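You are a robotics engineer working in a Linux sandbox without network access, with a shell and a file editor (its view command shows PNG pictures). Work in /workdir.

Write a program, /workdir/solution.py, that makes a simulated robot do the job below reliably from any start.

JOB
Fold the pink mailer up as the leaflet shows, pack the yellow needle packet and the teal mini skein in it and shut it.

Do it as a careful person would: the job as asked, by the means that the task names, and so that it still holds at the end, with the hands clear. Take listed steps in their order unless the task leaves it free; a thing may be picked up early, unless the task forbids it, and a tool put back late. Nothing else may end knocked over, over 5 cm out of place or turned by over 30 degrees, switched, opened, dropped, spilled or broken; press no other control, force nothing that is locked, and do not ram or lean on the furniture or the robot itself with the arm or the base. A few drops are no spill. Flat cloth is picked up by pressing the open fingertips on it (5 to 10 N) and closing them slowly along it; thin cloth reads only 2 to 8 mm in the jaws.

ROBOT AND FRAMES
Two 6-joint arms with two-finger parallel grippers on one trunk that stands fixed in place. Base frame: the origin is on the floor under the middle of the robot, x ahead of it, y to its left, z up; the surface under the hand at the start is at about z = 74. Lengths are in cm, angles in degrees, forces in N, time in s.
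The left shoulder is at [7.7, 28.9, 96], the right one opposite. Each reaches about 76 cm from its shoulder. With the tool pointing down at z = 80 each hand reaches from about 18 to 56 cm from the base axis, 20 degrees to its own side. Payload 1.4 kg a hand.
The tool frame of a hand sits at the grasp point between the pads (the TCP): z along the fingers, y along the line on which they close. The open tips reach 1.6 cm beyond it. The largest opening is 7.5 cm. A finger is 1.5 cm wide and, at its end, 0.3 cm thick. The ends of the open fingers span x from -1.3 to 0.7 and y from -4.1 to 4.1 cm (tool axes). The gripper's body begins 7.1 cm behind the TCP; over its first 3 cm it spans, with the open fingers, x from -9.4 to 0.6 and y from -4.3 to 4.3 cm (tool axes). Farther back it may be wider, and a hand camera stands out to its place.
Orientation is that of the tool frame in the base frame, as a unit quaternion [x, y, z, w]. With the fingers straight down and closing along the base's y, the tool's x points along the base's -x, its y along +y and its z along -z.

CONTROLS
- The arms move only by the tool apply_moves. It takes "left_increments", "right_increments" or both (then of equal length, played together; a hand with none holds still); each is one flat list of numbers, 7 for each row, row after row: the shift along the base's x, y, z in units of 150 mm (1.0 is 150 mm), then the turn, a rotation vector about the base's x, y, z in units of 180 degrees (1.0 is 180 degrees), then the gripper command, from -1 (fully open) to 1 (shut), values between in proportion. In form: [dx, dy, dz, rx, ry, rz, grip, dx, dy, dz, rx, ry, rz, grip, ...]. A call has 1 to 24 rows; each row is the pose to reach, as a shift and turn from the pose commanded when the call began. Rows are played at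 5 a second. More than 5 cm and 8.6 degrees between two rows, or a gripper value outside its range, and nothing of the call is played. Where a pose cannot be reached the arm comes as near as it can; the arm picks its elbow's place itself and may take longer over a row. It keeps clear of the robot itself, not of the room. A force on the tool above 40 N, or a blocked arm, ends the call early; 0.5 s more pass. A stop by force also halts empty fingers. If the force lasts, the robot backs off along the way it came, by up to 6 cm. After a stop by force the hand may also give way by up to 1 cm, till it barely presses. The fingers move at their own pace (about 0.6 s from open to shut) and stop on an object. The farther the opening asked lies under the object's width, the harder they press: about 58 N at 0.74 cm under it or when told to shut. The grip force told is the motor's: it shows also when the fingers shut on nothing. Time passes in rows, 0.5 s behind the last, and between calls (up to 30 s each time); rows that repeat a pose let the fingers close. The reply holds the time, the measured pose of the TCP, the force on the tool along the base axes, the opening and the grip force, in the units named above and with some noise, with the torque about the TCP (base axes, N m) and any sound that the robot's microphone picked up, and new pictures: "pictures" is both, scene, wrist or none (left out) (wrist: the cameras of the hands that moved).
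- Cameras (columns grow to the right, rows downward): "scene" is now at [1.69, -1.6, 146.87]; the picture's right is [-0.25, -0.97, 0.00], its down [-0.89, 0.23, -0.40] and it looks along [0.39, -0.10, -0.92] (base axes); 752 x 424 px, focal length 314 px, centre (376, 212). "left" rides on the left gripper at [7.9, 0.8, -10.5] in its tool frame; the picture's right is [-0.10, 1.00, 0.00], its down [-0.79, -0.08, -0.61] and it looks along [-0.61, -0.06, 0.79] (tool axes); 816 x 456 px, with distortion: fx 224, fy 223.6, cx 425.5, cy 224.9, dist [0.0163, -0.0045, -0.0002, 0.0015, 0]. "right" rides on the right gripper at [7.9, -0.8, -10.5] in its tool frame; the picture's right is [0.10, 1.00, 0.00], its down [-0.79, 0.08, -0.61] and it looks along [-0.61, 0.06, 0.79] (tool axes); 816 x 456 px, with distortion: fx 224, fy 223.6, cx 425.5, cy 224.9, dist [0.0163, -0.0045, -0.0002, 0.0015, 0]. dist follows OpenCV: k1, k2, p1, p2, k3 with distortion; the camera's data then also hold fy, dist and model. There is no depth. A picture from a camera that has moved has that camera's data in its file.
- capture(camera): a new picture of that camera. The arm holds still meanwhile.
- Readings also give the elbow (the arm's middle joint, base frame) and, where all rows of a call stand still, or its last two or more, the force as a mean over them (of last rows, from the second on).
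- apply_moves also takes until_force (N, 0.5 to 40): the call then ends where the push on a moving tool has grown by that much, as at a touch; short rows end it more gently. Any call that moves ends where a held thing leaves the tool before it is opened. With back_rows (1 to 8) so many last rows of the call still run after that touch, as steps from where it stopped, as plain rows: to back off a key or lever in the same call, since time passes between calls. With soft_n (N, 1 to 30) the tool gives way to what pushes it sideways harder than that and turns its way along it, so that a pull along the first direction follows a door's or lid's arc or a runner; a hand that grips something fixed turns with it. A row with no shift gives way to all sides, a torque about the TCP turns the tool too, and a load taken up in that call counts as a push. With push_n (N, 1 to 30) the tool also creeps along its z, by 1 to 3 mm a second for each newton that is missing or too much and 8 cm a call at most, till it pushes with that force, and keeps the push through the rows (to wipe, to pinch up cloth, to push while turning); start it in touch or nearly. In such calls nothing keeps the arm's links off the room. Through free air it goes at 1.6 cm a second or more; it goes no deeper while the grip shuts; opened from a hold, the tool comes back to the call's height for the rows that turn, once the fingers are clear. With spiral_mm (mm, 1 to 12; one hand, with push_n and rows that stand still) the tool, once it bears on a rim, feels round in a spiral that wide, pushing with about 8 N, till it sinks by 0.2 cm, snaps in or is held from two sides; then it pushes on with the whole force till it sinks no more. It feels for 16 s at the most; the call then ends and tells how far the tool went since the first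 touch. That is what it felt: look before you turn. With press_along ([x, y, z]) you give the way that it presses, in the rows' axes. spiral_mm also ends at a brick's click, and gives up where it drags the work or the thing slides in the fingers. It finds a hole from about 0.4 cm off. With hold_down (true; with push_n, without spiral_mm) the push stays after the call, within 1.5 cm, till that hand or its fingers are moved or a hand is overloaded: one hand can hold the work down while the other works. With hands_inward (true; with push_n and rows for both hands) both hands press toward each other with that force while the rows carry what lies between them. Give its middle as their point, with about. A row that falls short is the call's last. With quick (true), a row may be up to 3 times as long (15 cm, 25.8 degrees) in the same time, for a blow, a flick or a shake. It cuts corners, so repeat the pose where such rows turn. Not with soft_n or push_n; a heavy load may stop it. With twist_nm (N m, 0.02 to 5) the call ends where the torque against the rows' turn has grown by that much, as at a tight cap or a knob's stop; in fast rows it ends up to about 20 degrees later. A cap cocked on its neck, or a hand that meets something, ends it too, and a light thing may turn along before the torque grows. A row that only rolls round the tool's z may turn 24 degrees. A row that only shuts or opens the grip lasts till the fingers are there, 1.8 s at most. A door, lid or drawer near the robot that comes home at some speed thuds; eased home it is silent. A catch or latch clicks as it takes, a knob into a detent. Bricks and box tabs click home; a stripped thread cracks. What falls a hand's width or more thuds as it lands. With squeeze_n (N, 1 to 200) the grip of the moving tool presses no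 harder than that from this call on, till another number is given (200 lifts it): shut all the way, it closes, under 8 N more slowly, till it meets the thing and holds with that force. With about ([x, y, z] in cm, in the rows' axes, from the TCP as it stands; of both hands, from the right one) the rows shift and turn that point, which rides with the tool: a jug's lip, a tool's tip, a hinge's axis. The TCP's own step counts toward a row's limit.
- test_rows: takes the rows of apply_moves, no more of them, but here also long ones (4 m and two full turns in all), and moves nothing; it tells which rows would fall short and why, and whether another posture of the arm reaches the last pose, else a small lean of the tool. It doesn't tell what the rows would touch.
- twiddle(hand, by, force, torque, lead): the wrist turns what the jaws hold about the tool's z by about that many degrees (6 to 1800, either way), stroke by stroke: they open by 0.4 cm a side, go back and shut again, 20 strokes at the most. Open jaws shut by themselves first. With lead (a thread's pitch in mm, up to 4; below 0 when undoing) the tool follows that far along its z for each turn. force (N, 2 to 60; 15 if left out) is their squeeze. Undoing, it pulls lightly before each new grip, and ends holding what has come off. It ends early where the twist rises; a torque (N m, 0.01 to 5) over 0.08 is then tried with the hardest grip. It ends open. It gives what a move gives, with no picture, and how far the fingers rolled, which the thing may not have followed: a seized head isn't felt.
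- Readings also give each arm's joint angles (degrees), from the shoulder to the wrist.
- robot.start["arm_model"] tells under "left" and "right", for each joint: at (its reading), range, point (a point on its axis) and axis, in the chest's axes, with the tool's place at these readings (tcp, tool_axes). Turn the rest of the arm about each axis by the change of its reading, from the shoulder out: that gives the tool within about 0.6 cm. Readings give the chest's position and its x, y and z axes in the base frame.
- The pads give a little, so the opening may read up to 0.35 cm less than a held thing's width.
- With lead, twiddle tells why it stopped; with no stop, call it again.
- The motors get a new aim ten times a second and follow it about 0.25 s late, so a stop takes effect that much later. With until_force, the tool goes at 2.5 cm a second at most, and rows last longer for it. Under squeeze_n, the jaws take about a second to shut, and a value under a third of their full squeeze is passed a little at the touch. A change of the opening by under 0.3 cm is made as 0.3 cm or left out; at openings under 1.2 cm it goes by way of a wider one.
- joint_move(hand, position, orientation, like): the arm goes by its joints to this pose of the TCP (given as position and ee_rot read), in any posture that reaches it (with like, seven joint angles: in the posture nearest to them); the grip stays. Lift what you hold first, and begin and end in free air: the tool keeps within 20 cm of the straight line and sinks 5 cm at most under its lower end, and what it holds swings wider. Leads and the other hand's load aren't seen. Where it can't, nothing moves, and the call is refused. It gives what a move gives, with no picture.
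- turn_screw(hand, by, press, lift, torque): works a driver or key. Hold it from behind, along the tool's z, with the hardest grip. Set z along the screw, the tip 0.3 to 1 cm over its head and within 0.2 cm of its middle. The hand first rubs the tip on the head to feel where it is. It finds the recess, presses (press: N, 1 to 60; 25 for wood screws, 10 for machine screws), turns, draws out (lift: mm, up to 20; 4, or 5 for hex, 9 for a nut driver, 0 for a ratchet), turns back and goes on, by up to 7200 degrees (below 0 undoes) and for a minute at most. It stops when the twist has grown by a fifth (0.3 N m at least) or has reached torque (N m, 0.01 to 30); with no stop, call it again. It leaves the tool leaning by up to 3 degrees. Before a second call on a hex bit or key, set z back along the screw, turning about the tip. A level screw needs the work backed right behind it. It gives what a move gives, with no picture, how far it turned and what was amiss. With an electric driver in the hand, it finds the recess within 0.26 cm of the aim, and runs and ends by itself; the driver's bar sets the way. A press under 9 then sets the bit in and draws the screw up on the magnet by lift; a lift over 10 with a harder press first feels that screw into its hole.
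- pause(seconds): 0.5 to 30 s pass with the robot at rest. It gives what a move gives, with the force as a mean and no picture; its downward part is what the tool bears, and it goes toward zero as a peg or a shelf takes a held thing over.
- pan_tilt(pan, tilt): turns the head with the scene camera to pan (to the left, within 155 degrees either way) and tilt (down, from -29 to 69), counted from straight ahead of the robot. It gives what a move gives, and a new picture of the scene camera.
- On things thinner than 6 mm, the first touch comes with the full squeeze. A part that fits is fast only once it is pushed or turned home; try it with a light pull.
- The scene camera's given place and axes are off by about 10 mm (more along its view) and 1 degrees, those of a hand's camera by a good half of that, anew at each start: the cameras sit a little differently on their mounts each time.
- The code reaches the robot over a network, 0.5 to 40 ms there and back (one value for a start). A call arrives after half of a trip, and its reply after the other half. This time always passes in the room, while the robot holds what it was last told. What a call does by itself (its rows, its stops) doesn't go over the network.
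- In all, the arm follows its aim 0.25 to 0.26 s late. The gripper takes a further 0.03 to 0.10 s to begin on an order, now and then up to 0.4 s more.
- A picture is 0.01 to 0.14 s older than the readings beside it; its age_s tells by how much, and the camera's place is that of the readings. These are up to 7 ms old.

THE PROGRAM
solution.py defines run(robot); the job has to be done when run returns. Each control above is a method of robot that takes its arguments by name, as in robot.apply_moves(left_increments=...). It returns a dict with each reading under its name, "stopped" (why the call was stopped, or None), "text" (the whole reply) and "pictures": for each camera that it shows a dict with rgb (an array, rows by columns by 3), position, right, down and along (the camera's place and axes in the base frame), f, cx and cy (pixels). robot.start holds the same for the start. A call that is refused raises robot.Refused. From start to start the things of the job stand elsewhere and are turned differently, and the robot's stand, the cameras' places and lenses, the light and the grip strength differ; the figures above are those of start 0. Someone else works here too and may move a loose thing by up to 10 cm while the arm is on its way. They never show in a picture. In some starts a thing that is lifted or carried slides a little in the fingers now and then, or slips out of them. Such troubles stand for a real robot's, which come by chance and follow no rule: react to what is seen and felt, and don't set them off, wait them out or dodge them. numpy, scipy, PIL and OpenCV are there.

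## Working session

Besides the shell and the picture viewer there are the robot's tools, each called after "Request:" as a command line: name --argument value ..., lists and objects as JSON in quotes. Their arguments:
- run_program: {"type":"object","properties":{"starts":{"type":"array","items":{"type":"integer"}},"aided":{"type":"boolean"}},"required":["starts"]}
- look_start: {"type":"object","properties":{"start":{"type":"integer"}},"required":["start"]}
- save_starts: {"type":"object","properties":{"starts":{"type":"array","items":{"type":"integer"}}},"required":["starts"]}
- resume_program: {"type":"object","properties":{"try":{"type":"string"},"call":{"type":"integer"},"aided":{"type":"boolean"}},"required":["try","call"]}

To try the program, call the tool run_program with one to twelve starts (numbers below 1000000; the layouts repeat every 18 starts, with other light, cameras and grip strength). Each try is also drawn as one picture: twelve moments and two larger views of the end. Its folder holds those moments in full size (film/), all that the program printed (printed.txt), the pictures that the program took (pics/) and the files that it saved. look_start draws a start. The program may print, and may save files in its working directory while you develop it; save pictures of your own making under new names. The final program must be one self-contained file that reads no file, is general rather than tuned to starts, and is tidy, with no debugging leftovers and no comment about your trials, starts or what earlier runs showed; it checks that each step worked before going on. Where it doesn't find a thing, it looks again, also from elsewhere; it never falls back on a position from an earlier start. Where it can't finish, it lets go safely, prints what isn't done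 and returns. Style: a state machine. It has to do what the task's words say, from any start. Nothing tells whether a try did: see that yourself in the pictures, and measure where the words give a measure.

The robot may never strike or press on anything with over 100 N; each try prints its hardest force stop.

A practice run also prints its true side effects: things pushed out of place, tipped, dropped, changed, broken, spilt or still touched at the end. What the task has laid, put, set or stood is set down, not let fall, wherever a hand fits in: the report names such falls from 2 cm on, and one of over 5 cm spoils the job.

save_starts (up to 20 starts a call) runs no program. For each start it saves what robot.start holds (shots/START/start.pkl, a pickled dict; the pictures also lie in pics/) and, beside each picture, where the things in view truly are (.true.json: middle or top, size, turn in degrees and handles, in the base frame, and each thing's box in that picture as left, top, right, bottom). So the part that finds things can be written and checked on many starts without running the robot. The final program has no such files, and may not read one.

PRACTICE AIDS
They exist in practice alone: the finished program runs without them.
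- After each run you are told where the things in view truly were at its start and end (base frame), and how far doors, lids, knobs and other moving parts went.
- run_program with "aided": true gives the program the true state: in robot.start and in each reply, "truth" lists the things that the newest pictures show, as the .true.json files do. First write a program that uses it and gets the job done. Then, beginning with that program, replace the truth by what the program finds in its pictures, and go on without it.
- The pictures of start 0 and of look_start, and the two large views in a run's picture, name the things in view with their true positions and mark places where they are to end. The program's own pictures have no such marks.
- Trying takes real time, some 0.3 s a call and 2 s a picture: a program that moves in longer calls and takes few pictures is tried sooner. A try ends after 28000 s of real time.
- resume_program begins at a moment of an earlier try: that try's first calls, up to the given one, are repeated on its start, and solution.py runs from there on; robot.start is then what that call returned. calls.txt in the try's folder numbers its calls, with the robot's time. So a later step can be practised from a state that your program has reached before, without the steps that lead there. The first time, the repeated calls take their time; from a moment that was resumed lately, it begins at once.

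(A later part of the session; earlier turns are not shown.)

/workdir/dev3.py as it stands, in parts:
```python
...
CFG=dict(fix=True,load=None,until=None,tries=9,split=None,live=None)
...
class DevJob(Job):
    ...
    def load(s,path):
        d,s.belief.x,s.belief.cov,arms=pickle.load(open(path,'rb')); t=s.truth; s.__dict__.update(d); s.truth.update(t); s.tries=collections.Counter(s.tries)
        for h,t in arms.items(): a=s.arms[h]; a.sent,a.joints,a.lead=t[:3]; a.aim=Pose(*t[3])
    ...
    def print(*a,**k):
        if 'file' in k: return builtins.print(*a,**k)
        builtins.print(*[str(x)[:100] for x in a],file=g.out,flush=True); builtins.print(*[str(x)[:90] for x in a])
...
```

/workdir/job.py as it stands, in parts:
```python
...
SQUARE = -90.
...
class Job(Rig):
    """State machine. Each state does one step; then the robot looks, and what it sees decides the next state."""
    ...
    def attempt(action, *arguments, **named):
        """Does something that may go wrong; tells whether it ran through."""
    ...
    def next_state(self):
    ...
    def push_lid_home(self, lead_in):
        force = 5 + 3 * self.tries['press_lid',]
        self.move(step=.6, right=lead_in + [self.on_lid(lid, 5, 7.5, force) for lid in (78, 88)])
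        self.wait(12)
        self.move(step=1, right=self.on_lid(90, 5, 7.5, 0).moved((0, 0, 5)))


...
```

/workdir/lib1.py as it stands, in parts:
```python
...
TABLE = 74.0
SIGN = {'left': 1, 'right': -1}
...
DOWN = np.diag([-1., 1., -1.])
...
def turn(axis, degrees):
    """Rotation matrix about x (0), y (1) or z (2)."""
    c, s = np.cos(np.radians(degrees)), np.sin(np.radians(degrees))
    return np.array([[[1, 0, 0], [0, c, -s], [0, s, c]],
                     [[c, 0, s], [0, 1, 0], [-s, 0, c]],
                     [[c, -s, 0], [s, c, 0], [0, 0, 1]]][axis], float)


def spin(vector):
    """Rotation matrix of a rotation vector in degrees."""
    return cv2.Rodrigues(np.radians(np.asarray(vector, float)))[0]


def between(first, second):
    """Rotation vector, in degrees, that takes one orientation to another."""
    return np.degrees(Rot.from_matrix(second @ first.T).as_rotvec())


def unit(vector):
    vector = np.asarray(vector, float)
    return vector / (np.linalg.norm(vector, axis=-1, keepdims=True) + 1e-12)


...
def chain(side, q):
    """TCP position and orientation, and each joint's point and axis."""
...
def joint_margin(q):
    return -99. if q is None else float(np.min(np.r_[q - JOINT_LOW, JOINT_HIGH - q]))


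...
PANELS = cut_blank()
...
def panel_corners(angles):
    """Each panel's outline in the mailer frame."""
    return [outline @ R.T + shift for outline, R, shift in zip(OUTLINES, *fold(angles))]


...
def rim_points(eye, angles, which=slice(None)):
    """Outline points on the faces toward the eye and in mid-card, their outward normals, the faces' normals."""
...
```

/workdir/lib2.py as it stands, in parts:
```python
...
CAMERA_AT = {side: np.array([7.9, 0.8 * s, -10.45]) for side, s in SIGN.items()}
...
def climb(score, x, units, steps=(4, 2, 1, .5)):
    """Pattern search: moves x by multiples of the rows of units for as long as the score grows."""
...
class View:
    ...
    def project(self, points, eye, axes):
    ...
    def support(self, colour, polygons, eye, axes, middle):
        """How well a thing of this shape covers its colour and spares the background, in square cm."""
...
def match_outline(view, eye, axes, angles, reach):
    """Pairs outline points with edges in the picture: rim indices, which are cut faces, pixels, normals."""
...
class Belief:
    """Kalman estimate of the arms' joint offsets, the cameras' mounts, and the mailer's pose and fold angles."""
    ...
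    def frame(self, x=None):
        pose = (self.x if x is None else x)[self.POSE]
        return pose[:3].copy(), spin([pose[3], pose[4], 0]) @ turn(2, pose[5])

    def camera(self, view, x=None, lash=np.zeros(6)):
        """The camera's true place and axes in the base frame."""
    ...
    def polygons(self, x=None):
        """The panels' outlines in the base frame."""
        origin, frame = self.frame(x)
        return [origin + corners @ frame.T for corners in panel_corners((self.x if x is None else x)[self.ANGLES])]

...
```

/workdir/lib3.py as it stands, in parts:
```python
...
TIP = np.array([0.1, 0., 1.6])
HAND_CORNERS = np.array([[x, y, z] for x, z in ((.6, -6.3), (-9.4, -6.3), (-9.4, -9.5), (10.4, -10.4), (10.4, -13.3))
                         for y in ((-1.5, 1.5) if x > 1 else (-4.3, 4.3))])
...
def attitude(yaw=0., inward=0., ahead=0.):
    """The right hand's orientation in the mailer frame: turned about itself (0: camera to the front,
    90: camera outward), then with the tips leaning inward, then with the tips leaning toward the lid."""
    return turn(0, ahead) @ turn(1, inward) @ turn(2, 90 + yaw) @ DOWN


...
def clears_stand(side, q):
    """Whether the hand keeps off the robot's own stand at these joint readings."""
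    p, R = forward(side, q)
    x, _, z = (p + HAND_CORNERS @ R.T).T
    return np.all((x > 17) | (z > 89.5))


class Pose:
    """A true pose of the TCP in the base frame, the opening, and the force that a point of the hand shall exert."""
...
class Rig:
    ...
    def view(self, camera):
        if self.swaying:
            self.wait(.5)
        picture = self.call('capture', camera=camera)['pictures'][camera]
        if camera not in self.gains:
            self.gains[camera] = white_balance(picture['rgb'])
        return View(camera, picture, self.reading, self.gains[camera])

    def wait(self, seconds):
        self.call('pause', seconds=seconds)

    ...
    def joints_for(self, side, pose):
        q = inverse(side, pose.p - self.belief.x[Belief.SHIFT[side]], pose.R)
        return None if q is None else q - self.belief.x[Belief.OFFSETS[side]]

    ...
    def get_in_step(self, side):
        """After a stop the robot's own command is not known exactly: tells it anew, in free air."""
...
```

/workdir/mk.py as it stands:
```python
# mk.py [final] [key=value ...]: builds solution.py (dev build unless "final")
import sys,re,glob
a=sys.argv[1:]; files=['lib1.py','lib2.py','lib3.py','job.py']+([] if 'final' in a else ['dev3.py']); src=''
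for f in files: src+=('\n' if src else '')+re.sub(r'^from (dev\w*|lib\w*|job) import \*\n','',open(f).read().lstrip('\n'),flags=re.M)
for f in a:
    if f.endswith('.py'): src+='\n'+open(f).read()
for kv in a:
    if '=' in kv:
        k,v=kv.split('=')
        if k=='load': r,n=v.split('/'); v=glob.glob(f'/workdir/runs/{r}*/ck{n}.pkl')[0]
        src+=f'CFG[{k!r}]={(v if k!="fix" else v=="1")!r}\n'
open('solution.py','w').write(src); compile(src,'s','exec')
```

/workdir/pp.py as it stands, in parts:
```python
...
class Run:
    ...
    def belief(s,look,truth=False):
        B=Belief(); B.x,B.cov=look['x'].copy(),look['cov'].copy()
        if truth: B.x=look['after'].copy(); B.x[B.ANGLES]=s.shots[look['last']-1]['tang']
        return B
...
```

View /workdir/v/a.png

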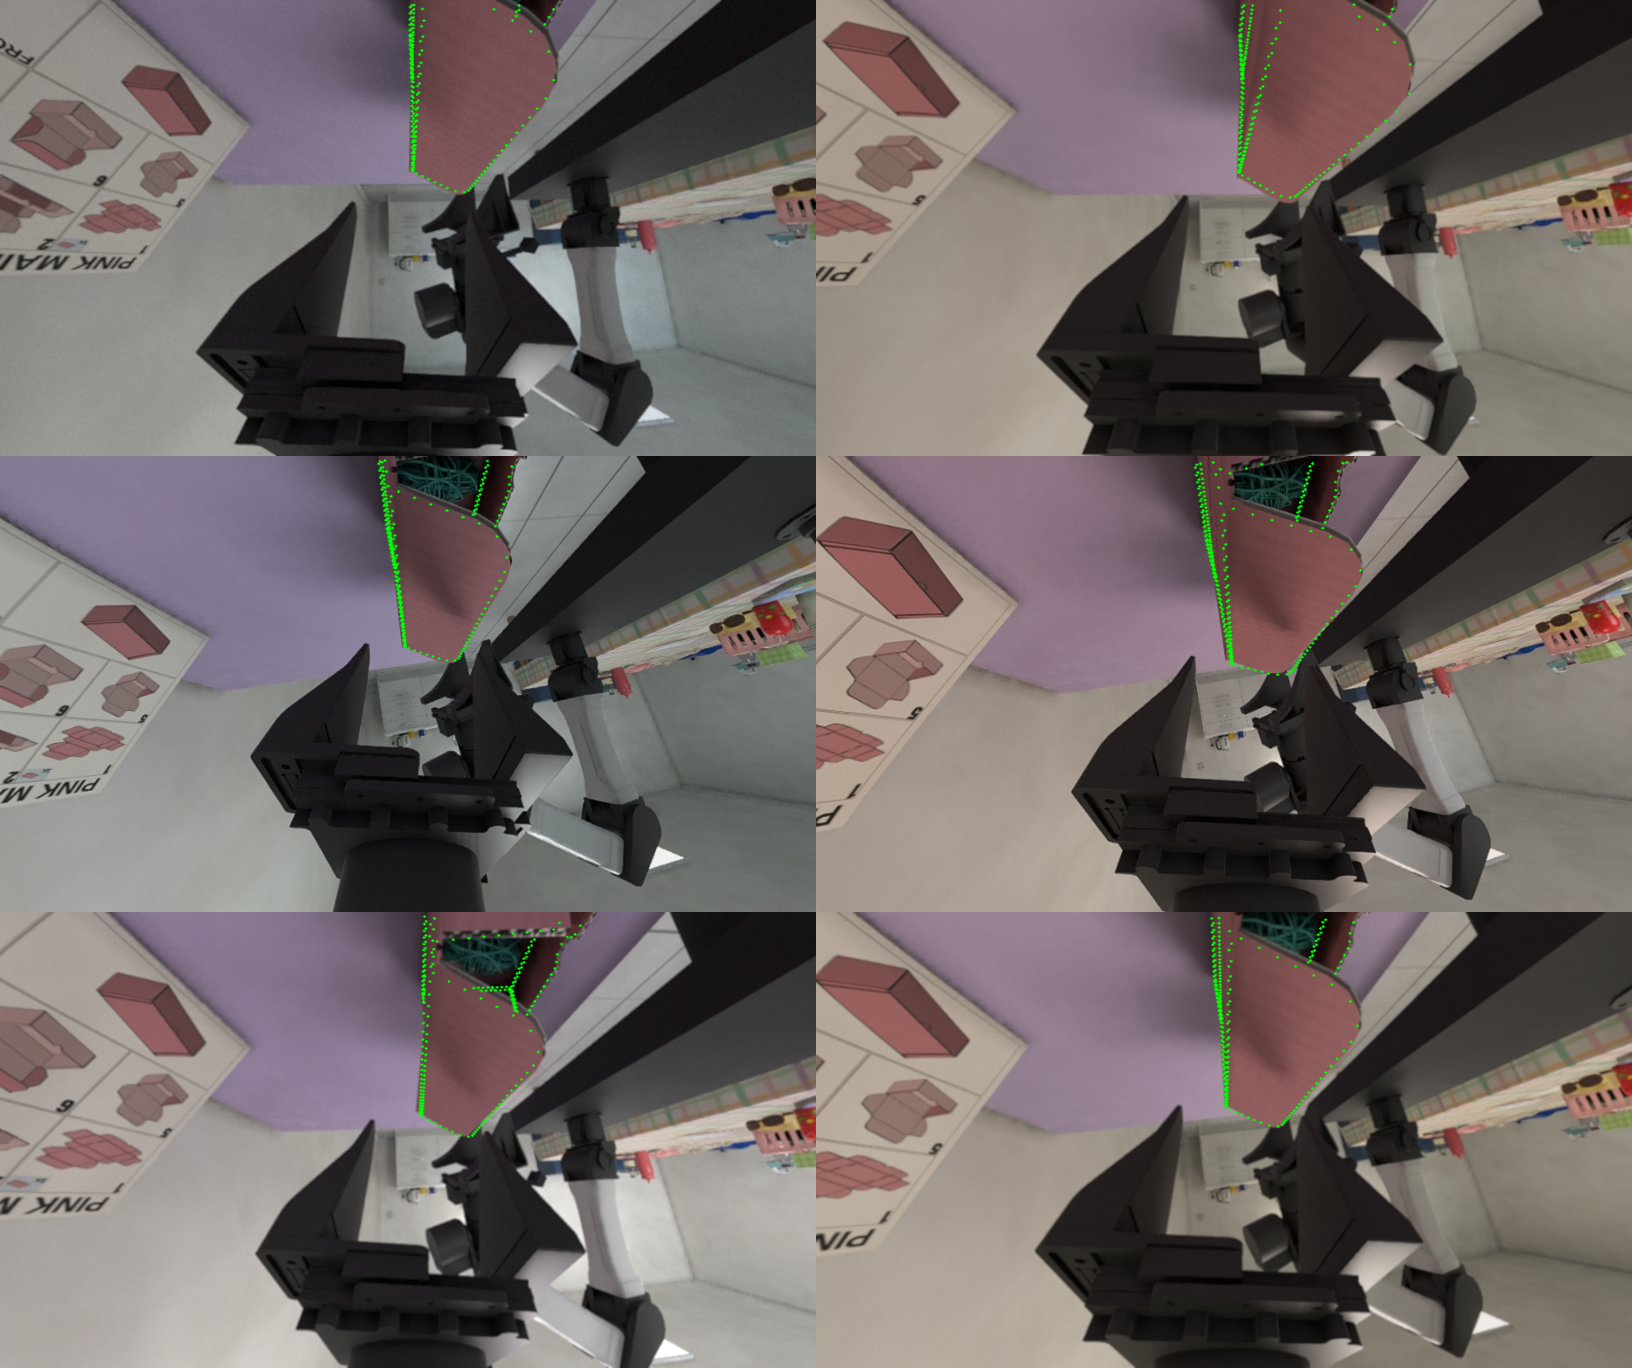

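```bash
cd /workdir && cat > exp/cal2.py <<'P'
def _next(s):
    if not s.calibrated: return Job.next_state(s)
    return None if s.tries['survey',] else ('survey',)
def survey(s):
    rng=np.random.default_rng(1); o,F=s.belief.frame(); mid=o+F@[0,6,0]; poses=[]
    while len(poses)<42:
        R=turn(2,SQUARE)@attitude(rng.uniform(-60,130),rng.uniform(-10,70),rng.uniform(-30,50))
        tip=np.array([rng.uniform(28,56),rng.uniform(-28,4),TABLE+rng.uniform(8,28)])
        P=Pose(tip-R@TIP,R,7.5); q=s.joints_for('right',P)
        if joint_margin(q)<3 or q[2]<30 or not clears_stand('right',q): continue
        if (P.p+HAND_CORNERS@R.T)[:,2].min()<TABLE+6: continue
        eye=P.p+R@CAMERA_AT['right']; along=R@[-.61,.06,.79]; d=unit(mid-eye)
        if d@along<.6 or d@(R@[-.79,.08,-.61])>.05: continue
        if len(poses)<16 and q[2]>30+2*len(poses)+3: continue
        poses.append((q,P))
    now=s.arms['right'].joints
    while poses:
        k=int(np.argmin([np.linalg.norm(q-now) for q,_ in poses])); now,P=poses.pop(k)
        if s.attempt(s.move,right=P): s.wait(1); s.view('right')
        else: s.get_in_step('right')
DevJob.next_state=_next; DevJob.survey=survey
P
python3 mk.py exp/cal2.py fix=0
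```

```text
(no output)
```

Request:
run_program --starts '[44,43]' --aided true

```text
start 44: the program ran to its end; ended at 204 s after 181 calls; force stops 0; side effects: none; picture: runs/095_start44/film.png
truly, at the start (base frame, cm): pink mailer middle [37.1, -2.2, 74.1], turned -121.0 degrees; yellow needle packet middle [47.2, -37.4, 74.8], turned 99.0 degrees; pink mailer inside top [37.4, -2.5, 74.3], turned -121.0 degrees; teal mini skein middle [35.7, 25.6, 75.7], turned -24.0 degrees; pink mailer left front ear middle [35.5, 12.3, 74.1], turned to -0.0 degrees (shut 90.0, open 0.0); pink mailer front wall middle [29.3, 2.4, 74.1], turned to 0.0 degrees (shut 90.0, open 0.0); pink mailer left outer wall middle [43.6, 8.4, 74.1], turned to -0.0 degrees (shut 90.0, open 0.0); pink mailer left wall top middle [45.4, 11.4, 74.1], turned to 0.0 degrees (shut 90.0, open 0.0); pink mailer left inner wall middle [47.1, 14.3, 74.1], turned to 0.0 degrees (shut 90.0, open 0.0); pink mailer left back ear middle [50.7, 3.0, 74.1], turned to 0.0 degrees (shut 90.0, open 0.0); pink mailer right front ear middle [23.4, -7.5, 74.1], turned to -0.0 degrees (shut 90.0, open 0.0); pink mailer back wall middle [44.8, -7.0, 74.1], turned to -0.0 degrees (shut 90.0, open 0.0); pink mailer right outer wall middle [30.6, -12.9, 74.1], turned to -0.0 degrees (shut 90.0, open 0.0); pink mailer right wall top middle [28.7, -15.9, 74.1], turned to 0.0 degrees (shut 90.0, open 0.0); pink mailer right back ear middle [38.6, -16.8, 74.1], turned to 0.0 degrees (shut 90.0, open 0.0); pink mailer left lid wing middle [57.9, -2.6, 74.1], turned to 0.0 degrees (shut 90.0, open 0.0)
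truly, at the end (base frame, cm): pink mailer middle [37.1, -2.2, 74.1], turned -121.0 degrees; yellow needle packet middle [47.2, -37.4, 74.8], turned 99.0 degrees; pink mailer inside top [37.4, -2.5, 74.3], turned -121.0 degrees; teal mini skein middle [35.7, 25.6, 75.7], turned -24.0 degrees; pink mailer right inner wall middle [27.0, -18.8, 74.1], turned to 0.0 degrees (shut 90.0, open 0.0); pink mailer right wall top middle [28.7, -15.9, 74.1], turned to 0.0 degrees (shut 90.0, open 0.0); pink mailer left front ear middle [35.5, 12.3, 74.1], turned to -0.0 degrees (shut 90.0, open 0.0); pink mailer right outer wall middle [30.6, -12.9, 74.1], turned to -0.0 degrees (shut 90.0, open 0.0); pink mailer right back ear middle [38.6, -16.8, 74.1], turned to 0.0 degrees (shut 90.0, open 0.0); pink mailer left outer wall middle [43.6, 8.4, 74.1], turned to -0.0 degrees (shut 90.0, open 0.0); pink mailer left wall top middle [45.4, 11.4, 74.1], turned to 0.0 degrees (shut 90.0, open 0.0); pink mailer front wall middle [29.3, 2.4, 74.1], turned to 0.0 degrees (shut 90.0, open 0.0); pink mailer right lid wing middle [47.0, -20.6, 74.1], turned to 0.0 degrees (shut 90.0, open 0.0); pink mailer left inner wall middle [47.1, 14.3, 74.1], turned to 0.0 degrees (shut 90.0, open 0.0); pink mailer right front ear middle [23.4, -7.5, 74.1], turned to -0.0 degrees (shut 90.0, open 0.0); pink mailer back wall middle [44.8, -7.0, 74.1], turned to -0.0 degrees (shut 90.0, open 0.0)
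truly, parts that move: pink mailer left front ear turns from 90 (shut) to 0 (open) degrees: -0 at the start, -0 to -0 on the way, -0 at the end; pink mailer front wall turns from 90 (shut) to 0 (open) degrees: 0 at the start, 0 to 0 on the way, 0 at the end; pink mailer left outer wall turns from 90 (shut) to 0 (open) degrees: -0 at the start, -0 to -0 on the way, -0 at the end; pink mailer left wall top turns from 90 (shut) to 0 (open) degrees: 0 at the start, 0 to 0 on the way, 0 at the end; pink mailer left inner wall turns from 90 (shut) to 0 (open) degrees: 0 at the start, 0 to 0 on the way, 0 at the end; pink mailer left back ear turns from 90 (shut) to 0 (open) degrees: 0 at the start, 0 to 0 on the way, 0 at the end; pink mailer right front ear turns from 90 (shut) to 0 (open) degrees: -0 at the start, -0 to -0 on the way, -0 at the end; pink mailer back wall turns from 90 (shut) to 0 (open) degrees: -0 at the start, -0 to -0 on the way, -0 at the end
Done: the mailer is folded, packed and shut.

start 43: the program ran to its end; ended at 202 s after 181 calls; force stops 0; side effects: none; picture: runs/095_start43/film.png
truly, at the start (base frame, cm): pink mailer middle [40.5, -11.2, 74.1], turned -17.0 degrees; yellow needle packet middle [40.0, -31.7, 74.8], turned 141.0 degrees; pink mailer inside top [40.6, -10.8, 74.3], turned -17.0 degrees; teal mini skein middle [43.9, 28.1, 75.7], turned 6.0 degrees; pink mailer left lid wing middle [35.5, 9.1, 74.1], turned to 0.0 degrees (shut 90.0, open 0.0); pink mailer left back ear middle [31.9, 0.7, 74.1], turned to 0.0 degrees (shut 90.0, open 0.0); pink mailer left inner wall middle [21.9, -5.7, 74.1], turned to 0.0 degrees (shut 90.0, open 0.0); pink mailer left wall top middle [25.1, -6.6,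 74.1], turned to 0.0 degrees (shut 90.0, open 0.0); pink mailer left outer wall middle [28.5, -7.6, 74.1], turned to -0.0 degrees (shut 90.0, open 0.0); pink mailer lid middle [45.6, 6.0, 74.1], turned to -0.0 degrees (shut 90.0, open 0.0); pink mailer back wall middle [43.1, -2.5, 74.1], turned to -0.0 degrees (shut 90.0, open 0.0); pink mailer tuck flap middle [48.0, 14.2, 74.1], turned to -0.0 degrees (shut 90.0, open 0.0); pink mailer left front ear middle [26.8, -16.4, 74.1], turned to -0.0 degrees (shut 90.0, open 0.0); pink mailer right lid wing middle [55.7, 3.1, 74.1], turned to 0.0 degrees (shut 90.0, open 0.0); pink mailer front wall middle [37.9, -19.8, 74.1], turned to 0.0 degrees (shut 90.0, open 0.0); pink mailer right back ear middle [54.1, -6.0, 74.1], turned to 0.0 degrees (shut 90.0, open 0.0)
truly, at the end (base frame, cm): pink mailer middle [40.5, -11.2, 74.1], turned -17.0 degrees; yellow needle packet middle [40.0, -31.7, 74.8], turned 141.0 degrees; pink mailer inside top [40.6, -10.8, 74.3], turned -17.0 degrees; teal mini skein middle [43.9, 28.1, 75.7], turned 6.0 degrees; pink mailer left lid wing middle [35.5, 9.1, 74.1], turned to 0.0 degrees (shut 90.0, open 0.0); pink mailer front wall middle [37.9, -19.8, 74.1], turned to 0.0 degrees (shut 90.0, open 0.0); pink mailer left back ear middle [31.9, 0.7, 74.1], turned to 0.0 degrees (shut 90.0, open 0.0); pink mailer lid middle [45.6, 6.0, 74.1], turned to -0.0 degrees (shut 90.0, open 0.0); pink mailer tuck flap middle [48.0, 14.2, 74.1], turned to -0.0 degrees (shut 90.0, open 0.0); pink mailer back wall middle [43.1, -2.5, 74.1], turned to -0.0 degrees (shut 90.0, open 0.0); pink mailer right front ear middle [49.1, -23.1, 74.1], turned to -0.0 degrees (shut 90.0, open 0.0); pink mailer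 left front ear middle [26.8, -16.4, 74.1], turned to -0.0 degrees (shut 90.0, open 0.0); pink mailer left outer wall middle [28.5, -7.6, 74.1], turned to -0.0 degrees (shut 90.0, open 0.0); pink mailer left wall top middle [25.1, -6.6, 74.1], turned to 0.0 degrees (shut 90.0, open 0.0); pink mailer left inner wall middle [21.9, -5.7, 74.1], turned to 0.0 degrees (shut 90.0, open 0.0); pink mailer right lid wing middle [55.7, 3.1, 74.1], turned to 0.0 degrees (shut 90.0, open 0.0)
truly, parts that move: pink mailer left lid wing turns from 90 (shut) to 0 (open) degrees: 0 at the start, 0 to 0 on the way, 0 at the end; pink mailer left back ear turns from 90 (shut) to 0 (open) degrees: 0 at the start, 0 to 0 on the way, 0 at the end; pink mailer left inner wall turns from 90 (shut) to 0 (open) degrees: 0 at the start, 0 to 0 on the way, 0 at the end; pink mailer left wall top turns from 90 (shut) to 0 (open) degrees: 0 at the start, 0 to 0 on the way, 0 at the end; pink mailer left outer wall turns from 90 (shut) to 0 (open) degrees: -0 at the start, -0 to -0 on the way, -0 at the end; pink mailer lid turns from 90 (shut) to 0 (open) degrees: -0 at the start, -0 to -0 on the way, -0 at the end; pink mailer back wall turns from 90 (shut) to 0 (open) degrees: -0 at the start, -0 to -0 on the way, -0 at the end; pink mailer tuck flap turns from 90 (shut) to 0 (open) degrees: -0 at the start, -0 to -0 on the way, -0 at the end
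Done: the mailer is folded, packed and shut.
```

```bash
cd /workdir && cat > t11.py <<'P'
# per-view free camera poses (mailer frame) with information matrices
from pp import *
import sys
def free_fit(v,B):
    eye,axes=B.eye(v); A=np.zeros(len(PANELS)); o,F=B.frame()
    polys=[c for c in panel_corners(A)]
    def cam(d): return eye+d[:3],spin(d[3:])@axes
    d=np.zeros(6)
    val,d=climb(lambda d:v.support('card',polys,*cam(d),np.array([0,6,0.]))-.2*d@d,d,np.diag([.5,.5,.5,1,1,1]),(1,.5,.25,.12))
    for reach in (12,8,5,3,3):
        i,cut,found,normal=match_outline(v,*cam(d),A,reach); sc=max(.6,reach/4)
        if len(i)<30: return None
        for _ in range(3):
            pts=np.where(cut,*rim_points(cam(d)[0],A,i)[1::-1])
            f=lambda d:np.sum((v.project(pts,*cam(d))-found)*normal,1)
            e=f(d); J=np.array([(f(d+1e-3*k)-e)/1e-3 for k in np.eye(6)]).T; w=(1+(e/sc)**2)**-2/(2*sc)**2
            H=J.T@(J*w[:,None]); d=d-np.linalg.solve(H+.01*np.eye(6),J.T@(w*e))
    return cam(d),H,int((abs(e)<1.2).sum()),len(e),d
for name in sys.argv[1:]:
    r=Run(name); B=Belief(); B.x=r.shots[-1]['x'].copy(); out=[]
    for k,h in enumerate(r.shots):
        if h['camera']!='right': continue
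        v=r.view(k); f=free_fit(v,B)
        if f is None: continue
        out.append(dict(q=v.joints['right'],mount=v.mount,cam=f[0],H=f[1],good=f[2],n=f[3],tag=h['tag'])); print(k,v.joints['right'].round(),f[2],f[3],f[4],np.sqrt(np.diag(np.linalg.inv(f[1]))).round(2).max())
    pickle.dump((out,B.x),open(r.dir+'/free.pkl','wb')); print(B.x[6:12],B.x[33:36],B.x[18:24])
P
python3 t11.py 095_start44 | cut -c1-120; python3 t11.py 095_start43 | tail -1
```

```text
7 [31. 26. 95. 60. 90. 11.] 44 71 [ 0.7 -0.4  2.   2.2 -0.8  0.2] 1.12
8 [ 29.  27. 104.  42.  77. -50.] 150 152 [ 0.1 -0.1  0.   0.1 -0.2  0. ] 0.13
9 [ 21.  27. 113.  18.  61. -16.] 34 50 [ 1.9  0.1  2.5 -4.6  0.8  2.1] 0.61
10 [ 18.  30. 107.  32.  62.  31.] 146 153 [ 0.1 -0.1  0.   0.2 -0.1  0.1] 0.2
11 [ 37.  26. 109.  35. 110.  37.] 32 45 [ 1.7 -3.7  2.2  2.2 -2.1 -6.1] 0.63
12 [ 12.  20.  94.  61.  50. -75.] 145 147 [-0.3  0.2  0.  -0.3 -0.3  0.4] 0.43
15 [  7.   7. 118.  49.  72.  -3.] 224 228 [-0.1  0.  -0.1  0.2  0.3 -0.1] 0.13
16 [  9.  23. 113.  37.  75.  14.] 189 192 [-0.  -0.   0.   0.1  0.2 -0.2] 0.14
17 [-11.   6. 113.  53.  63.  48.] 142 146 [ 0.  -0.  -0.   0.1  0.5  0.1] 0.39
18 [-3.  9. 94. 71. 74. 47.] 155 160 [ 0.1 -0.1 -0.   0.2  0.7 -0. ] 0.45
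19 [18. 28. 94. 38. 87. 68.] 47 72 [-0.7  0.6  2.3 -3.6 -0.5  0.1] 1.25
20 [ 39.  12. 116.  18. 114.  35.] 130 149 [ 0.2 -0.1 -0.1 -0.1 -0.2  0.2] 0.38
21 [ 64.  24.  86.  62. 128.  37.] 178 181 [ 0.1 -0.2 -0.4  0.1 -0.6  0.1] 0.23
22 [ 49.  30.  77.  66. 109.  -5.] 154 160 [-0.1 -0.1 -0.2 -0.  -0.4  0.1] 0.27
23 [ 29.  41.  57.  72.  95. -26.] 154 160 [-0.  -0.2 -0.2 -0.   0.  -0.1] 0.29
24 [ 25.  48.  34.  79.  99. -29.] 135 138 [ 0.2 -0.7 -0.6 -0.2 -0.2  0. ] 0.48
25 [ 29.  52.  34.  81.  85. -57.] 129 133 [ 0.4 -0.3 -0.7 -0.4 -0.4  0.2] 0.49
26 [ 23.  54.  35.  84.  67. -62.] 133 135 [ 0.5 -0.4 -0.6 -0.3 -0.4  0.2] 0.43
27 [ 28.  43.  52.  76.  76. -58.] 134 136 [-0.2 -0.  -0.3 -0.5 -0.4  0.5] 0.52
28 [ 11.  57.  54.  62.  90. -43.] 130 141 [ 0.3 -0.5 -0.1 -0.1  0.3 -0.1] 0.16
29 [  5.  47.  67.  64.  60. -15.] 166 170 [ 0.  -0.4 -0.   0.1  0.1  0. ] 0.19
30 [  3.  60.  51.  63.  43. -27.] 16 38 [ 2.6  0.1  6.1 -3.1 -4.7  6.7] 1.44
31 [ -7.  40.  52.  77.  48. -52.] 145 145 [-0.3 -0.1 -0.2 -0.5  0.2  0.2] 0.48
32 [  8.  64.  37.  80.  34. -79.] 125 127 [ 0.1 -0.7 -0.5 -0.6 -0.5  0.8] 0.58
33 [ 32.  66.  33.  79.  74. -94.] 24 35 [-7.6  2.3  5.5  5.4 -5.   4.6] 3.99
34 [ 46.  46.  45.  72. 123. -85.] 213 222 [ 0.3 -0.4 -0.5  0.  -0.1  0.2] 0.26
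35 [46. 59. 37. 83. 93.  0.] 147 157 [ 0.4 -0.4 -0.5  0.4 -0.7 -0.1] 0.34
36 [37. 61. 34. 83. 87. 12.] 135 162 [ 0.7 -0.5 -0.5  0.3 -0.9 -0.5] 0.29
38 [12. 67. 45. 59. 44. 25.] 32 43 [  0.3  -0.9   8.6 -10.1  -3.5   4.4] 1.12
39 [ 9. 67. 53. 73. 28. 44.] 34 48 [ 2.1 -1.   3.4  4.8  3.  -2.7] 0.76
40 [-5. 66. 37. 77. 24. 14.] 111 122 [ 0.6 -1.1 -0.2  0.3  0.3 -0.1] 0.4
42 [ 42.  26.  88.  49.  73. -12.] 128 130 [-0.   0.1  0.  -0.2 -0.8  0.2] 0.48
43 [ 15.  13. 111.  45.  68. -42.] 219 224 [ 0.  -0.1 -0.  -0.   0.1 -0.1] 0.12
44 [  6.  -1. 119.  51.  71. -36.] 249 251 [-0.1 -0.  -0.1  0.1  0.4  0.1] 0.15
45 [ 29.  11. 111.  39.  88. -52.] 187 188 [ 0.1 -0.1 -0.1 -0.3  0.1  0.2] 0.16
46 [ 55.  11. 121.  22. 103. -56.] 120 121 [-0.1  0.3  0.2 -0.2 -1.1  0.7] 0.52
47 [ 51.   6. 137.  18. 107. -64.] 152 156 [ 0.2  0.  -0.2 -0.1 -0.2  0.4] 0.2
48 [ 18. -19. 145.  33.  81. -87.] 220 224 [ 0.   0.  -0.2 -0.1  0.5  0. ] 0.14
49 [-11.   3. 131.  40.  44. -60.] 262 264 [-0.2  0.  -0.   0.   0.3  0.1] 0.11
50 [ -7.  25. 106.  42.  48. -78.] 231 234 [-0.  -0.2  0.  -0.1  0.4 -0.4] 0.13
51 [ 12.  34.  86.  48.  33. -81.] 100 101 [-0.4  0.2 -0.1 -0.4 -0.5  0.7] 0.64
52 [  3.  19. 141. -18.  47. -97.] 161 167 [-0.1 -0.2 -0.  -0.3  0.2  0.1] 0.13
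53 [-14.  36. 118.   3.  26.   5.] 128 131 [-0.2 -0.1  0.1 -0.1  0.4  0.4] 0.16
54 [  7.  10. 116.  35.  30.  30.] 131 137 [ 0.1  0.1 -0.  -0.3  0.   0.2] 0.3
56 [ 34. -27. 137.  25.  98. -20.] 161 161 [-0.2  0.1 -0.1 -0.4  0.   0.6] 0.29
57 [38. 58. 43. 80. 87. 47.] 168 180 [ 0.2 -0.4 -0.5  0.4 -0.9 -0.2] 0.21
60 [  7.   7. 119.  49.  71.  -3.] 225 228 [-0.1 -0.  -0.1  0.1  0.2 -0.1] 0.14
[ 0.6 -0.3  0.4 -7.2  0.1  1.1] [-2.5 -1.4  0.3] [-0.   0.8  0.6  0.1  0.5 -0.3]
[-0.1  0.4  0.4  1.1  1.3  6.3] [ 0.6 -0.4  0.4] [ 0.1 -0.5  0.1  0.6  0.2  0.2]
```

```bash
cd /workdir && cat > t12.py <<'P'
# which kinematic error model explains the free camera poses?
from pp import *
from scipy.optimize import least_squares
import sys
np.set_printoptions(precision=2,suppress=True,linewidth=200)
def chain2(side,q,extra):
    s=SIGN[side]
    links=np.array([(2,0,0),(0,0,26.4),(24.5,0,6),(0,0,-7.4),(0,0,0),(-4.4,0,-16.63)])+extra
    joints=[(2,-s,0),(1,1,0),(1,1,90),(1,1,90),(0,s,90),(2,s,0)]
    p,R=np.array([6.,30.*s,96.]),np.eye(3)
    for a,l,(ax,se,z) in zip(q,links,joints):
        R=R@turn(ax,se*(a-z)); p=p+R@l
    return p,R@DOWN
def grav(q):
    p,R,pts,ax=chain('right',q); com=[(pts[1]+pts[2])/2,(pts[2]+pts[3])/2,pts[4],pts[4]+8*R[:,2]+2*R[:,0]]; m=[1.2,1.,.6,.9]; first=[0,0,1,2,3,3]
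    return np.array([sum(np.cross(c-pts[j],[0,0,-9.8*mm])@ax[j] for c,mm in list(zip(com,m))[first[j]:])/100 for j in range(6)])
for name in sys.argv[1:]:
    r=Run(name); V,x0=pickle.load(open(r.dir+'/free.pkl','rb')); V=[v for v in V if v['good']>95 and v['good']>.8*v['n']]
    for v in V:
        v['g']=grav(v['q']); C=np.linalg.inv(v['H'])*.25+np.diag([.03]*3+[.1]*3)**2; v['L']=np.linalg.cholesky(np.linalg.inv(C)).T
    def model(z,kinds):
        off,mount,pose=z[:6],z[6:12],z[12:15]; k=15; sh=np.zeros(3); extra=np.zeros((6,3)); sag=np.zeros(6); lash=np.zeros(6); tilt=np.zeros(3)
        for kind in kinds:
            if kind=='base': sh=z[k:k+3]; k+=3
            elif kind=='tilt': tilt=z[k:k+3]; k+=3
            elif kind=='sag': sag[1:5]=z[k:k+4]; k+=4
            elif kind=='lash': lash[1:6]=z[k:k+5]; k+=5
            else: extra[kind]=z[k:k+3]; k+=3
        F=turn(2,pose[2]); o=np.array([*pose[:2],TABLE]); res=[]; raw=[]
        for v in V:
            p,R=chain2('right',v['q']+off+sag*v['g']+lash*np.tanh(v['g']/.1),extra); p=spin(tilt)@(p-[6,-30,96])+[6,-30,96]+sh; R=spin(tilt)@R
            e,a=F.T@(p+R@(CAMERA_AT['right']+mount[:3])-o),F.T@R@spin(mount[3:])@v['mount']
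            d=np.r_[v['cam'][0]-e,between(a,v['cam'][1])]; res.append(v['L']@d); raw.append(d)
        return np.concatenate(res),np.array(raw)
    tp=r.shots[-1]['tpose']
    for kinds in ([],['base'],[0],[1],[2],[3],[5],['base','sag'],['base','lash'],['base','tilt'],[2,'sag'],[3,'sag'],['sag'],['base',2],['base',1,2,3,5]):
        n=sum({'sag':4,'lash':5}.get(k,3) for k in kinds); z0=np.r_[np.zeros(12),tp,np.zeros(n)]; sp=np.r_[[8]*6,[.6]*6,.1,.1,.4,[3]*n]
        s=least_squares(lambda z:np.r_[model(z,kinds)[0],(z-z0)/sp],z0,loss='soft_l1'); res,raw=model(s.x,kinds)
        print(name,kinds,'chi %.2f'%np.sqrt(np.mean(res**2)),'rms',np.sqrt((raw[:,:3]**2).sum(1).mean()).round(2),'off',s.x[:6],'x',s.x[15:],'pose',s.x[12:15]-tp)
P
python3 t12.py 095_start44 095_start43
```

```text
095_start44 [] chi 3.44 rms 0.4 off [-0.05  0.17 -0.81 -6.17 -0.08  0.87] x [] pose [ 3.12  0.38 -0.15]
095_start44 ['base'] chi 3.25 rms 0.39 off [ 0.18  0.58 -0.35 -7.02 -0.08  0.92] x [-3.12 -0.63  0.64] pose [0.   0.   0.01]
095_start44 [0] chi 2.98 rms 0.36 off [ 0.01  1.01 -1.4  -6.52 -0.11  0.92] x [-0.77  0.17  0.2 ] pose [ 2.7   0.41 -0.14]
095_start44 [1] chi 3.44 rms 0.4 off [-0.08 -0.15 -0.47 -6.2  -0.09  0.84] x [ 0.1   0.11 -0.1 ] pose [ 3.04  0.41 -0.15]
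095_start44 [2] chi 2.94 rms 0.35 off [ 0.    0.4  -2.31 -4.99 -0.04  0.9 ] x [-0.32  0.16 -0.76] pose [ 2.76  0.38 -0.14]
095_start44 [3] chi 3.13 rms 0.38 off [-0.    1.39 -1.7  -6.63 -0.05  0.92] x [-0.73  0.19  0.58] pose [ 2.77  0.43 -0.14]
095_start44 [5] chi 3.44 rms 0.4 off [-0.05  0.17 -0.82 -6.16 -0.08  0.76] x [-0.01  0.98 -0.71] pose [ 3.13  0.38 -0.15]
095_start44 ['base', 'sag'] chi 3.08 rms 0.39 off [ 0.32 -0.94 -0.76 -6.93 -0.03  1.07] x [-2.89 -0.55  0.33  0.1   0.18  0.32 -0.09] pose [0.   0.   0.01]
095_start44 ['base', 'lash'] chi 3.17 rms 0.39 off [ 0.18  0.5  -0.3  -6.93 -0.06  0.92] x [-3.11 -0.64  0.64  0.07 -0.04 -0.12  0.    0.01] pose [0.   0.   0.01]
095_start44 ['base', 'tilt'] chi 2.96 rms 0.39 off [ 0.32  0.8  -0.3  -6.89 -0.4   1.38] x [-3.05 -0.63  0.33 -0.44 -0.85  0.05] pose [0.   0.   0.01]
095_start44 [2, 'sag'] chi 2.94 rms 0.36 off [ 0.08 -0.31 -2.28 -5.03 -0.03  0.98] x [-0.18  0.12 -0.75  0.05  0.05  0.19 -0.06] pose [ 2.77  0.39 -0.14]
095_start44 [3, 'sag'] chi 2.98 rms 0.37 off [ 0.12 -0.17 -1.14 -6.62 -0.    1.02] x [-0.49  0.13  0.27  0.08  0.06  0.19 -0.09] pose [ 2.71  0.4  -0.14]
095_start44 ['sag'] chi 3.10 rms 0.4 off [ 0.16 -1.41 -0.62 -6.57 -0.02  1.06] x [ 0.12  0.14  0.32 -0.14] pose [ 2.86  0.38 -0.14]
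095_start44 ['base', 2] chi 2.93 rms 0.35 off [ 0.17  0.37 -2.34 -4.95 -0.04  0.92] x [-2.69 -0.49 -0.05 -0.33  0.17 -0.75] pose [0.   0.   0.01]
095_start44 ['base', 1, 2, 3, 5] chi 2.44 rms 0.34 off [ 0.21 -0.27 -1.79 -4.92 -0.04  0.87] x [-2.56 -0.35  0.1   0.46  0.03 -0.49 -0.39  0.03 -0.94  0.05  0.03  0.31  0.02  0.87 -0.48] pose [0.   0.   0.01]
095_start43 [] chi 2.18 rms 0.28 off [-0.31  0.06  0.34  1.65  1.14  6.33] x [] pose [-0.66 -0.09  0.12]
095_start43 ['base'] chi 2.18 rms 0.28 off [-0.42  0.08  0.44  1.55  1.15  6.33] x [0.63 0.16 0.05] pose [-0. -0. -0.]
095_start43 [0] chi 1.85 rms 0.28 off [-0.48  0.47 -0.09  1.64  1.13  6.27] x [-0.45  0.24 -0.04] pose [-0.91 -0.07  0.01]
095_start43 [1] chi 1.98 rms 0.26 off [-0.7   0.18  0.27  1.64  1.18  6.26] x [-0.03  0.32  0.09] pose [-0.58 -0.04 -0.2 ]
095_start43 [2] chi 1.88 rms 0.26 off [-0.58  0.18  0.67  1.19  1.15  6.26] x [-0.21  0.29  0.12] pose [-0.75 -0.05 -0.09]
095_start43 [3] chi 1.81 rms 0.27 off [-0.47  0.58  0.15  1.27  1.23  6.32] x [-0.23  0.22  0.33] pose [-0.71 -0.06 -0.03]
095_start43 [5] chi 2.18 rms 0.28 off [-0.31  0.06  0.34  1.65  1.14  6.4 ] x [-0.14 -0.4   0.02] pose [-0.66 -0.09  0.12]
095_start43 ['base', 'sag'] chi 1.64 rms 0.27 off [-0.36 -0.87  0.28  1.45  1.22  6.44] x [0.73 0.18 0.08 0.07 0.1  0.51 0.02] pose [-0. -0. -0.]
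095_start43 ['base', 'lash'] chi 1.92 rms 0.28 off [-0.33  0.14  0.35  1.44  1.19  6.44] x [ 0.64  0.08  0.21  0.02  0.05  0.24  0.   -0.02] pose [-0. -0. -0.]
095_start43 ['base', 'tilt'] chi 2.07 rms 0.31 off [-0.28  0.35  0.4   1.52  1.    6.52] x [ 0.59  0.14 -0.03 -0.23 -0.42 -0.04] pose [-0. -0. -0.]
095_start43 [2, 'sag'] chi 1.63 rms 0.27 off [-0.26 -0.86  0.65  1.17  1.22  6.42] x [-0.06  0.04  0.15  0.07  0.08  0.47 -0.  ] pose [-0.78 -0.09  0.12]
095_start43 [3, 'sag'] chi 1.60 rms 0.26 off [-0.25 -0.63  0.31  1.51  1.24  6.44] x [-0.14  0.07  0.02  0.06  0.04  0.49 -0.04] pose [-0.82 -0.09  0.12]
095_start43 ['sag'] chi 1.64 rms 0.27 off [-0.21 -0.95  0.29  1.55  1.23  6.44] x [ 0.07  0.09  0.5  -0.01] pose [-0.78 -0.1   0.15]
095_start43 ['base', 2] chi 1.87 rms 0.27 off [-0.5   0.04  0.67  1.32  1.14  6.26] x [ 0.85  0.06 -0.2  -0.28  0.26  0.14] pose [-0. -0. -0.]
095_start43 ['base', 1, 2, 3, 5] chi 1.76 rms 0.28 off [-0.44  0.45  0.45  1.08  1.23  6.4 ] x [ 0.73  0.16 -0.35  0.    0.03 -0.01 -0.1   0.03  0.18 -0.19  0.03  0.52 -0.14 -0.47  0.03] pose [-0. -0. -0.]
```

```bash
cd /workdir && cat > exp/sway.py <<'P'
def _glance(s,side):
    for k in range(6):
        v=s.view('right'); B=s.belief
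        def score(d):
            x=B.x.copy(); x[33:36]+=d; return v.support('card',B.polygons(x),*B.camera(v,x),B.frame()[0])-.3*d@d
        val,d=climb(score,np.zeros(3),np.eye(3),(1,.5,.25,.12,.06))
        print(k,s.reading['time_s'],s.reading['right_position'],s.reading['right_joint angles'][1:5],d)
        s.wait(.5); s.swaying=False
    raise Done
DevJob.glance=_glance
P
python3 mk.py exp/sway.py fix=0 load=094_start44/466; sed -n 464,474p runs/094_start44/calls.txt | cut -c1-200
```

```text
464 909.5 s capture
465 909.5 s capture
466 909.5 s capture
467 913.5 s apply_moves
468 914.5 s pause
469 914.5 s capture
470 917.9 s apply_moves
471 923.2 s apply_moves
472 929.1 s apply_moves
473 930.0 s apply_moves
474 935.3 s apply_moves
```

Request:
resume_program --try "094_start44" --call 466 --aided true

```text
start 44: the program ran to its end; ended at 920 s after 14 calls; force stops 0; side effects: none; picture: runs/096_start44/film.png
truly, at the start (base frame, cm): pink mailer middle [37.1, -2.2, 74.1], turned -121.0 degrees; yellow needle packet middle [47.2, -37.4, 74.8], turned 99.0 degrees; pink mailer inside top [37.4, -2.5, 74.3], turned -121.0 degrees; teal mini skein middle [35.7, 25.6, 75.7], turned -24.0 degrees; pink mailer left front ear middle [35.5, 12.3, 74.1], turned to -0.0 degrees (shut 90.0, open 0.0); pink mailer front wall middle [29.3, 2.4, 74.1], turned to 0.0 degrees (shut 90.0, open 0.0); pink mailer left outer wall middle [43.6, 8.4, 74.1], turned to -0.0 degrees (shut 90.0, open 0.0); pink mailer left wall top middle [45.4, 11.4, 74.1], turned to 0.0 degrees (shut 90.0, open 0.0); pink mailer left inner wall middle [47.1, 14.3, 74.1], turned to 0.0 degrees (shut 90.0, open 0.0); pink mailer left back ear middle [50.7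, 3.0, 74.1], turned to 0.0 degrees (shut 90.0, open 0.0); pink mailer right front ear middle [23.4, -7.5, 74.1], turned to -0.0 degrees (shut 90.0, open 0.0); pink mailer back wall middle [44.8, -7.0, 74.1], turned to -0.0 degrees (shut 90.0, open 0.0); pink mailer right outer wall middle [30.6, -12.9, 74.1], turned to -0.0 degrees (shut 90.0, open 0.0); pink mailer right wall top middle [28.7, -15.9, 74.1], turned to 0.0 degrees (shut 90.0, open 0.0); pink mailer right back ear middle [38.6, -16.8, 74.1], turned to 0.0 degrees (shut 90.0, open 0.0); pink mailer left lid wing middle [57.9, -2.6, 74.1], turned to 0.0 degrees (shut 90.0, open 0.0)
truly, at the end (base frame, cm): pink mailer middle [37.0, 1.3, 74.1], turned -90.0 degrees; yellow needle packet middle [37.0, -1.6, 75.1], turned -178.0 degrees; pink mailer inside top [37.4, 1.3, 74.3], turned -90.0 degrees; teal mini skein middle [37.2, 4.3, 76.0], turned -1.0 degrees; pink mailer tuck flap middle [41.1, 1.3, 93.4], turned to 60.4 degrees (shut 90.0, open 0.0); pink mailer lid middle [43.2, 1.3, 86.2], turned to -1.5 degrees (shut 90.0, open 0.0); pink mailer right lid wing middle [40.9, -6.7, 86.4], turned to 94.9 degrees (shut 90.0, open 0.0); pink mailer left lid wing middle [40.9, 9.4, 86.3], turned to 93.2 degrees (shut 90.0, open 0.0); pink mailer left wall top middle [37.0, 10.3, 80.4], turned to 90.6 degrees (shut 90.0, open 0.0); pink mailer left front ear middle [33.7, 10.3, 77.2], turned to 89.5 degrees (shut 90.0, open 0.0); pink mailer left outer wall middle [37.0, 10.7, 77.3], turned to 89.6 degrees (shut 90.0, open 0.0); pink mailer left inner wall middle [37.0, 10.0, 77.3], turned to 88.8 degrees (shut 90.0, open 0.0); pink mailer left back ear middle [40.3, 10.3, 77.2], turned to 89.5 degrees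 (shut 90.0, open 0.0); pink mailer right wall top middle [37.0, -7.7, 80.5], turned to 89.5 degrees (shut 90.0, open 0.0); pink mailer back wall middle [42.9, 1.3, 77.3], turned to 89.2 degrees (shut 90.0, open 0.0); pink mailer right back ear middle [40.3, -7.7, 77.2], turned to 89.5 degrees (shut 90.0, open 0.0)
truly, parts that move: pink mailer left front ear turns from 90 (shut) to 0 (open) degrees: -0 at the start, -14.6 to 143.5 on the way, 89.5 at the end; pink mailer front wall turns from 90 (shut) to 0 (open) degrees: 0 at the start, 0 to 141.9 on the way, 90.3 at the end; pink mailer left outer wall turns from 90 (shut) to 0 (open) degrees: -0 at the start, -0.2 to 90 on the way, 89.6 at the end; pink mailer left wall top turns from 90 (shut) to 0 (open) degrees: 0 at the start, -1.3 to 98.2 on the way, 90.6 at the end; pink mailer left inner wall turns from 90 (shut) to 0 (open) degrees: 0 at the start, -0.1 to 108.3 on the way, 88.8 at the end; pink mailer left back ear turns from 90 (shut) to 0 (open) degrees: 0 at the start, -1.1 to 138.2 on the way, 89.5 at the end; pink mailer right front ear turns from 90 (shut) to 0 (open) degrees: -0 at the start, -14.6 to 143.6 on the way, 89.5 at the end; pink mailer back wall turns from 90 (shut) to 0 (open) degrees: -0 at the start, -0.1 to 141.5 on the way, 89.2 at the end
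0 913.9 [43.75, -0.58, 96.72] [52.5, 0.0, 34.7, 86.2] [ 1.6 -1.4  2.3]
1 915.0 [43.7, -0.61, 96.61] [52.5, 0.0, 35.0, 86.2] [-1.1 -1.4  0.1]
2 916.0 [43.7, -0.61, 96.61] [52.5, 0.0, 35.0, 86.2] [-1.1 -1.4  0.2]
3 917.1 [43.7, -0.61, 96.61] [52.5, 0.0, 35.0, 86.2] [-1.1 -1.4  0.2]
4 918.1 [43.7, -0.61, 96.62] [52.5, 0.0, 35.0, 86.2] [-1.1 -1.4  0.2]
5 919.2 [43.69, -0.61, 96.62] [52.5, 0.0, 35.0, 86.2] [-1.1 -1.3  0. ]
```

```bash
cd /workdir && cat > exp/rel.py <<'P'
def _push(s,lead_in):
    CFG['split']=2; Job.push_lid_home(s,lead_in); raise Done
DevJob.push_lid_home=_push
P
python3 mk.py exp/rel.py fix=0 load=094_start46/465
```

```text
(no output)
```

Request:
resume_program --try "094_start46" --call 465 --aided true

```text
start 46: the program ran to its end; ended at 969 s after 16 calls; force stops 0; side effects: none; picture: runs/097_start46/film.png
truly, at the start (base frame, cm): pink mailer middle [44.5, 8.6, 74.1], turned -55.0 degrees; yellow needle packet middle [67.4, -16.7, 74.8], turned 169.0 degrees; pink mailer inside top [44.9, 8.8, 74.3], turned -55.0 degrees; teal mini skein middle [62.2, 34.1, 75.7], turned -27.0 degrees; pink mailer left inner wall middle [33.3, 24.4, 74.1], turned to 0.0 degrees (shut 90.0, open 0.0); pink mailer left wall top middle [35.3, 21.6, 74.1], turned to 0.0 degrees (shut 90.0, open 0.0); pink mailer left outer wall middle [37.3, 18.8, 74.1], turned to -0.0 degrees (shut 90.0, open 0.0); pink mailer left front ear middle [30.5, 12.9, 74.1], turned to -0.0 degrees (shut 90.0, open 0.0); pink mailer left back ear middle [45.0, 23.2, 74.1], turned to 0.0 degrees (shut 90.0, open 0.0); pink mailer front wall middle [37.2, 3.4, 74.1], turned to 0.0 degrees (shut 90.0, open 0.0); pink mailer left lid wing middle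 [53.1, 27.6, 74.1], turned to 0.0 degrees (shut 90.0, open 0.0); pink mailer back wall middle [51.9, 13.9, 74.1], turned to -0.0 degrees (shut 90.0, open 0.0); pink mailer lid middle [59.1, 19.0, 74.1], turned to -0.0 degrees (shut 90.0, open 0.0); pink mailer right front ear middle [44.0, -6.0, 74.1], turned to -0.0 degrees (shut 90.0, open 0.0); pink mailer right outer wall middle [51.8, -1.6, 74.1], turned to -0.0 degrees (shut 90.0, open 0.0); pink mailer right back ear middle [58.5, 4.3, 74.1], turned to 0.0 degrees (shut 90.0, open 0.0)
truly, at the end (base frame, cm): pink mailer middle [36.4, -0.1, 74.1], turned -90.0 degrees; yellow needle packet middle [36.3, -3.1, 75.1], turned -179.0 degrees; pink mailer inside top [36.8, -0.1, 74.3], turned -90.0 degrees; teal mini skein middle [36.9, 3.0, 76.0], turned -3.0 degrees; pink mailer lid middle [36.4, -0.1, 80.2], turned to 91.1 degrees (shut 90.0, open 0.0); pink mailer front wall middle [30.4, -0.1, 77.3], turned to 89.2 degrees (shut 90.0, open 0.0); pink mailer tuck flap middle [30.7, -0.1, 77.2], turned to 88.5 degrees (shut 90.0, open 0.0); pink mailer right wall top middle [36.3, -9.2, 80.5], turned to 89.6 degrees (shut 90.0, open 0.0); pink mailer right lid wing middle [36.4, -8.1, 77.9], turned to 94.8 degrees (shut 90.0, open 0.0); pink mailer right front ear middle [33.0, -9.1, 77.2], turned to 89.5 degrees (shut 90.0, open 0.0); pink mailer left wall top middle [36.5, 8.9, 80.4], turned to 91.6 degrees (shut 90.0, open 0.0); pink mailer right inner wall middle [36.3, -8.8, 77.4], turned to 89.7 degrees (shut 90.0, open 0.0); pink mailer right outer wall middle [36.3, -9.5, 77.3], turned to 89.6 degrees (shut 90.0, open 0.0); pink mailer left lid wing middle [36.5, 7.9, 77.9], turned to 93.0 degrees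 (shut 90.0, open 0.0); pink mailer back wall middle [42.2, -0.2, 77.3], turned to 91.2 degrees (shut 90.0, open 0.0); pink mailer left front ear middle [33.1, 8.9, 77.2], turned to 89.5 degrees (shut 90.0, open 0.0)
truly, parts that move: pink mailer left inner wall turns from 90 (shut) to 0 (open) degrees: 0 at the start, 0 to 107.9 on the way, 87.7 at the end; pink mailer left wall top turns from 90 (shut) to 0 (open) degrees: 0 at the start, -1.2 to 98.2 on the way, 91.6 at the end; pink mailer left outer wall turns from 90 (shut) to 0 (open) degrees: -0 at the start, -0.2 to 90.3 on the way, 89.6 at the end; pink mailer left front ear turns from 90 (shut) to 0 (open) degrees: -0 at the start, -9.2 to 143 on the way, 89.5 at the end; pink mailer left back ear turns from 90 (shut) to 0 (open) degrees: 0 at the start, -1.1 to 137.9 on the way, 89.5 at the end; pink mailer front wall turns from 90 (shut) to 0 (open) degrees: 0 at the start, 0 to 139.3 on the way, 89.2 at the end; pink mailer left lid wing turns from 90 (shut) to 0 (open) degrees: 0 at the start, 0 to 161.7 on the way, 93 at the end; pink mailer back wall turns from 90 (shut) to 0 (open) degrees: -0 at the start, -0.1 to 141 on the way, 91.2 at the end
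```

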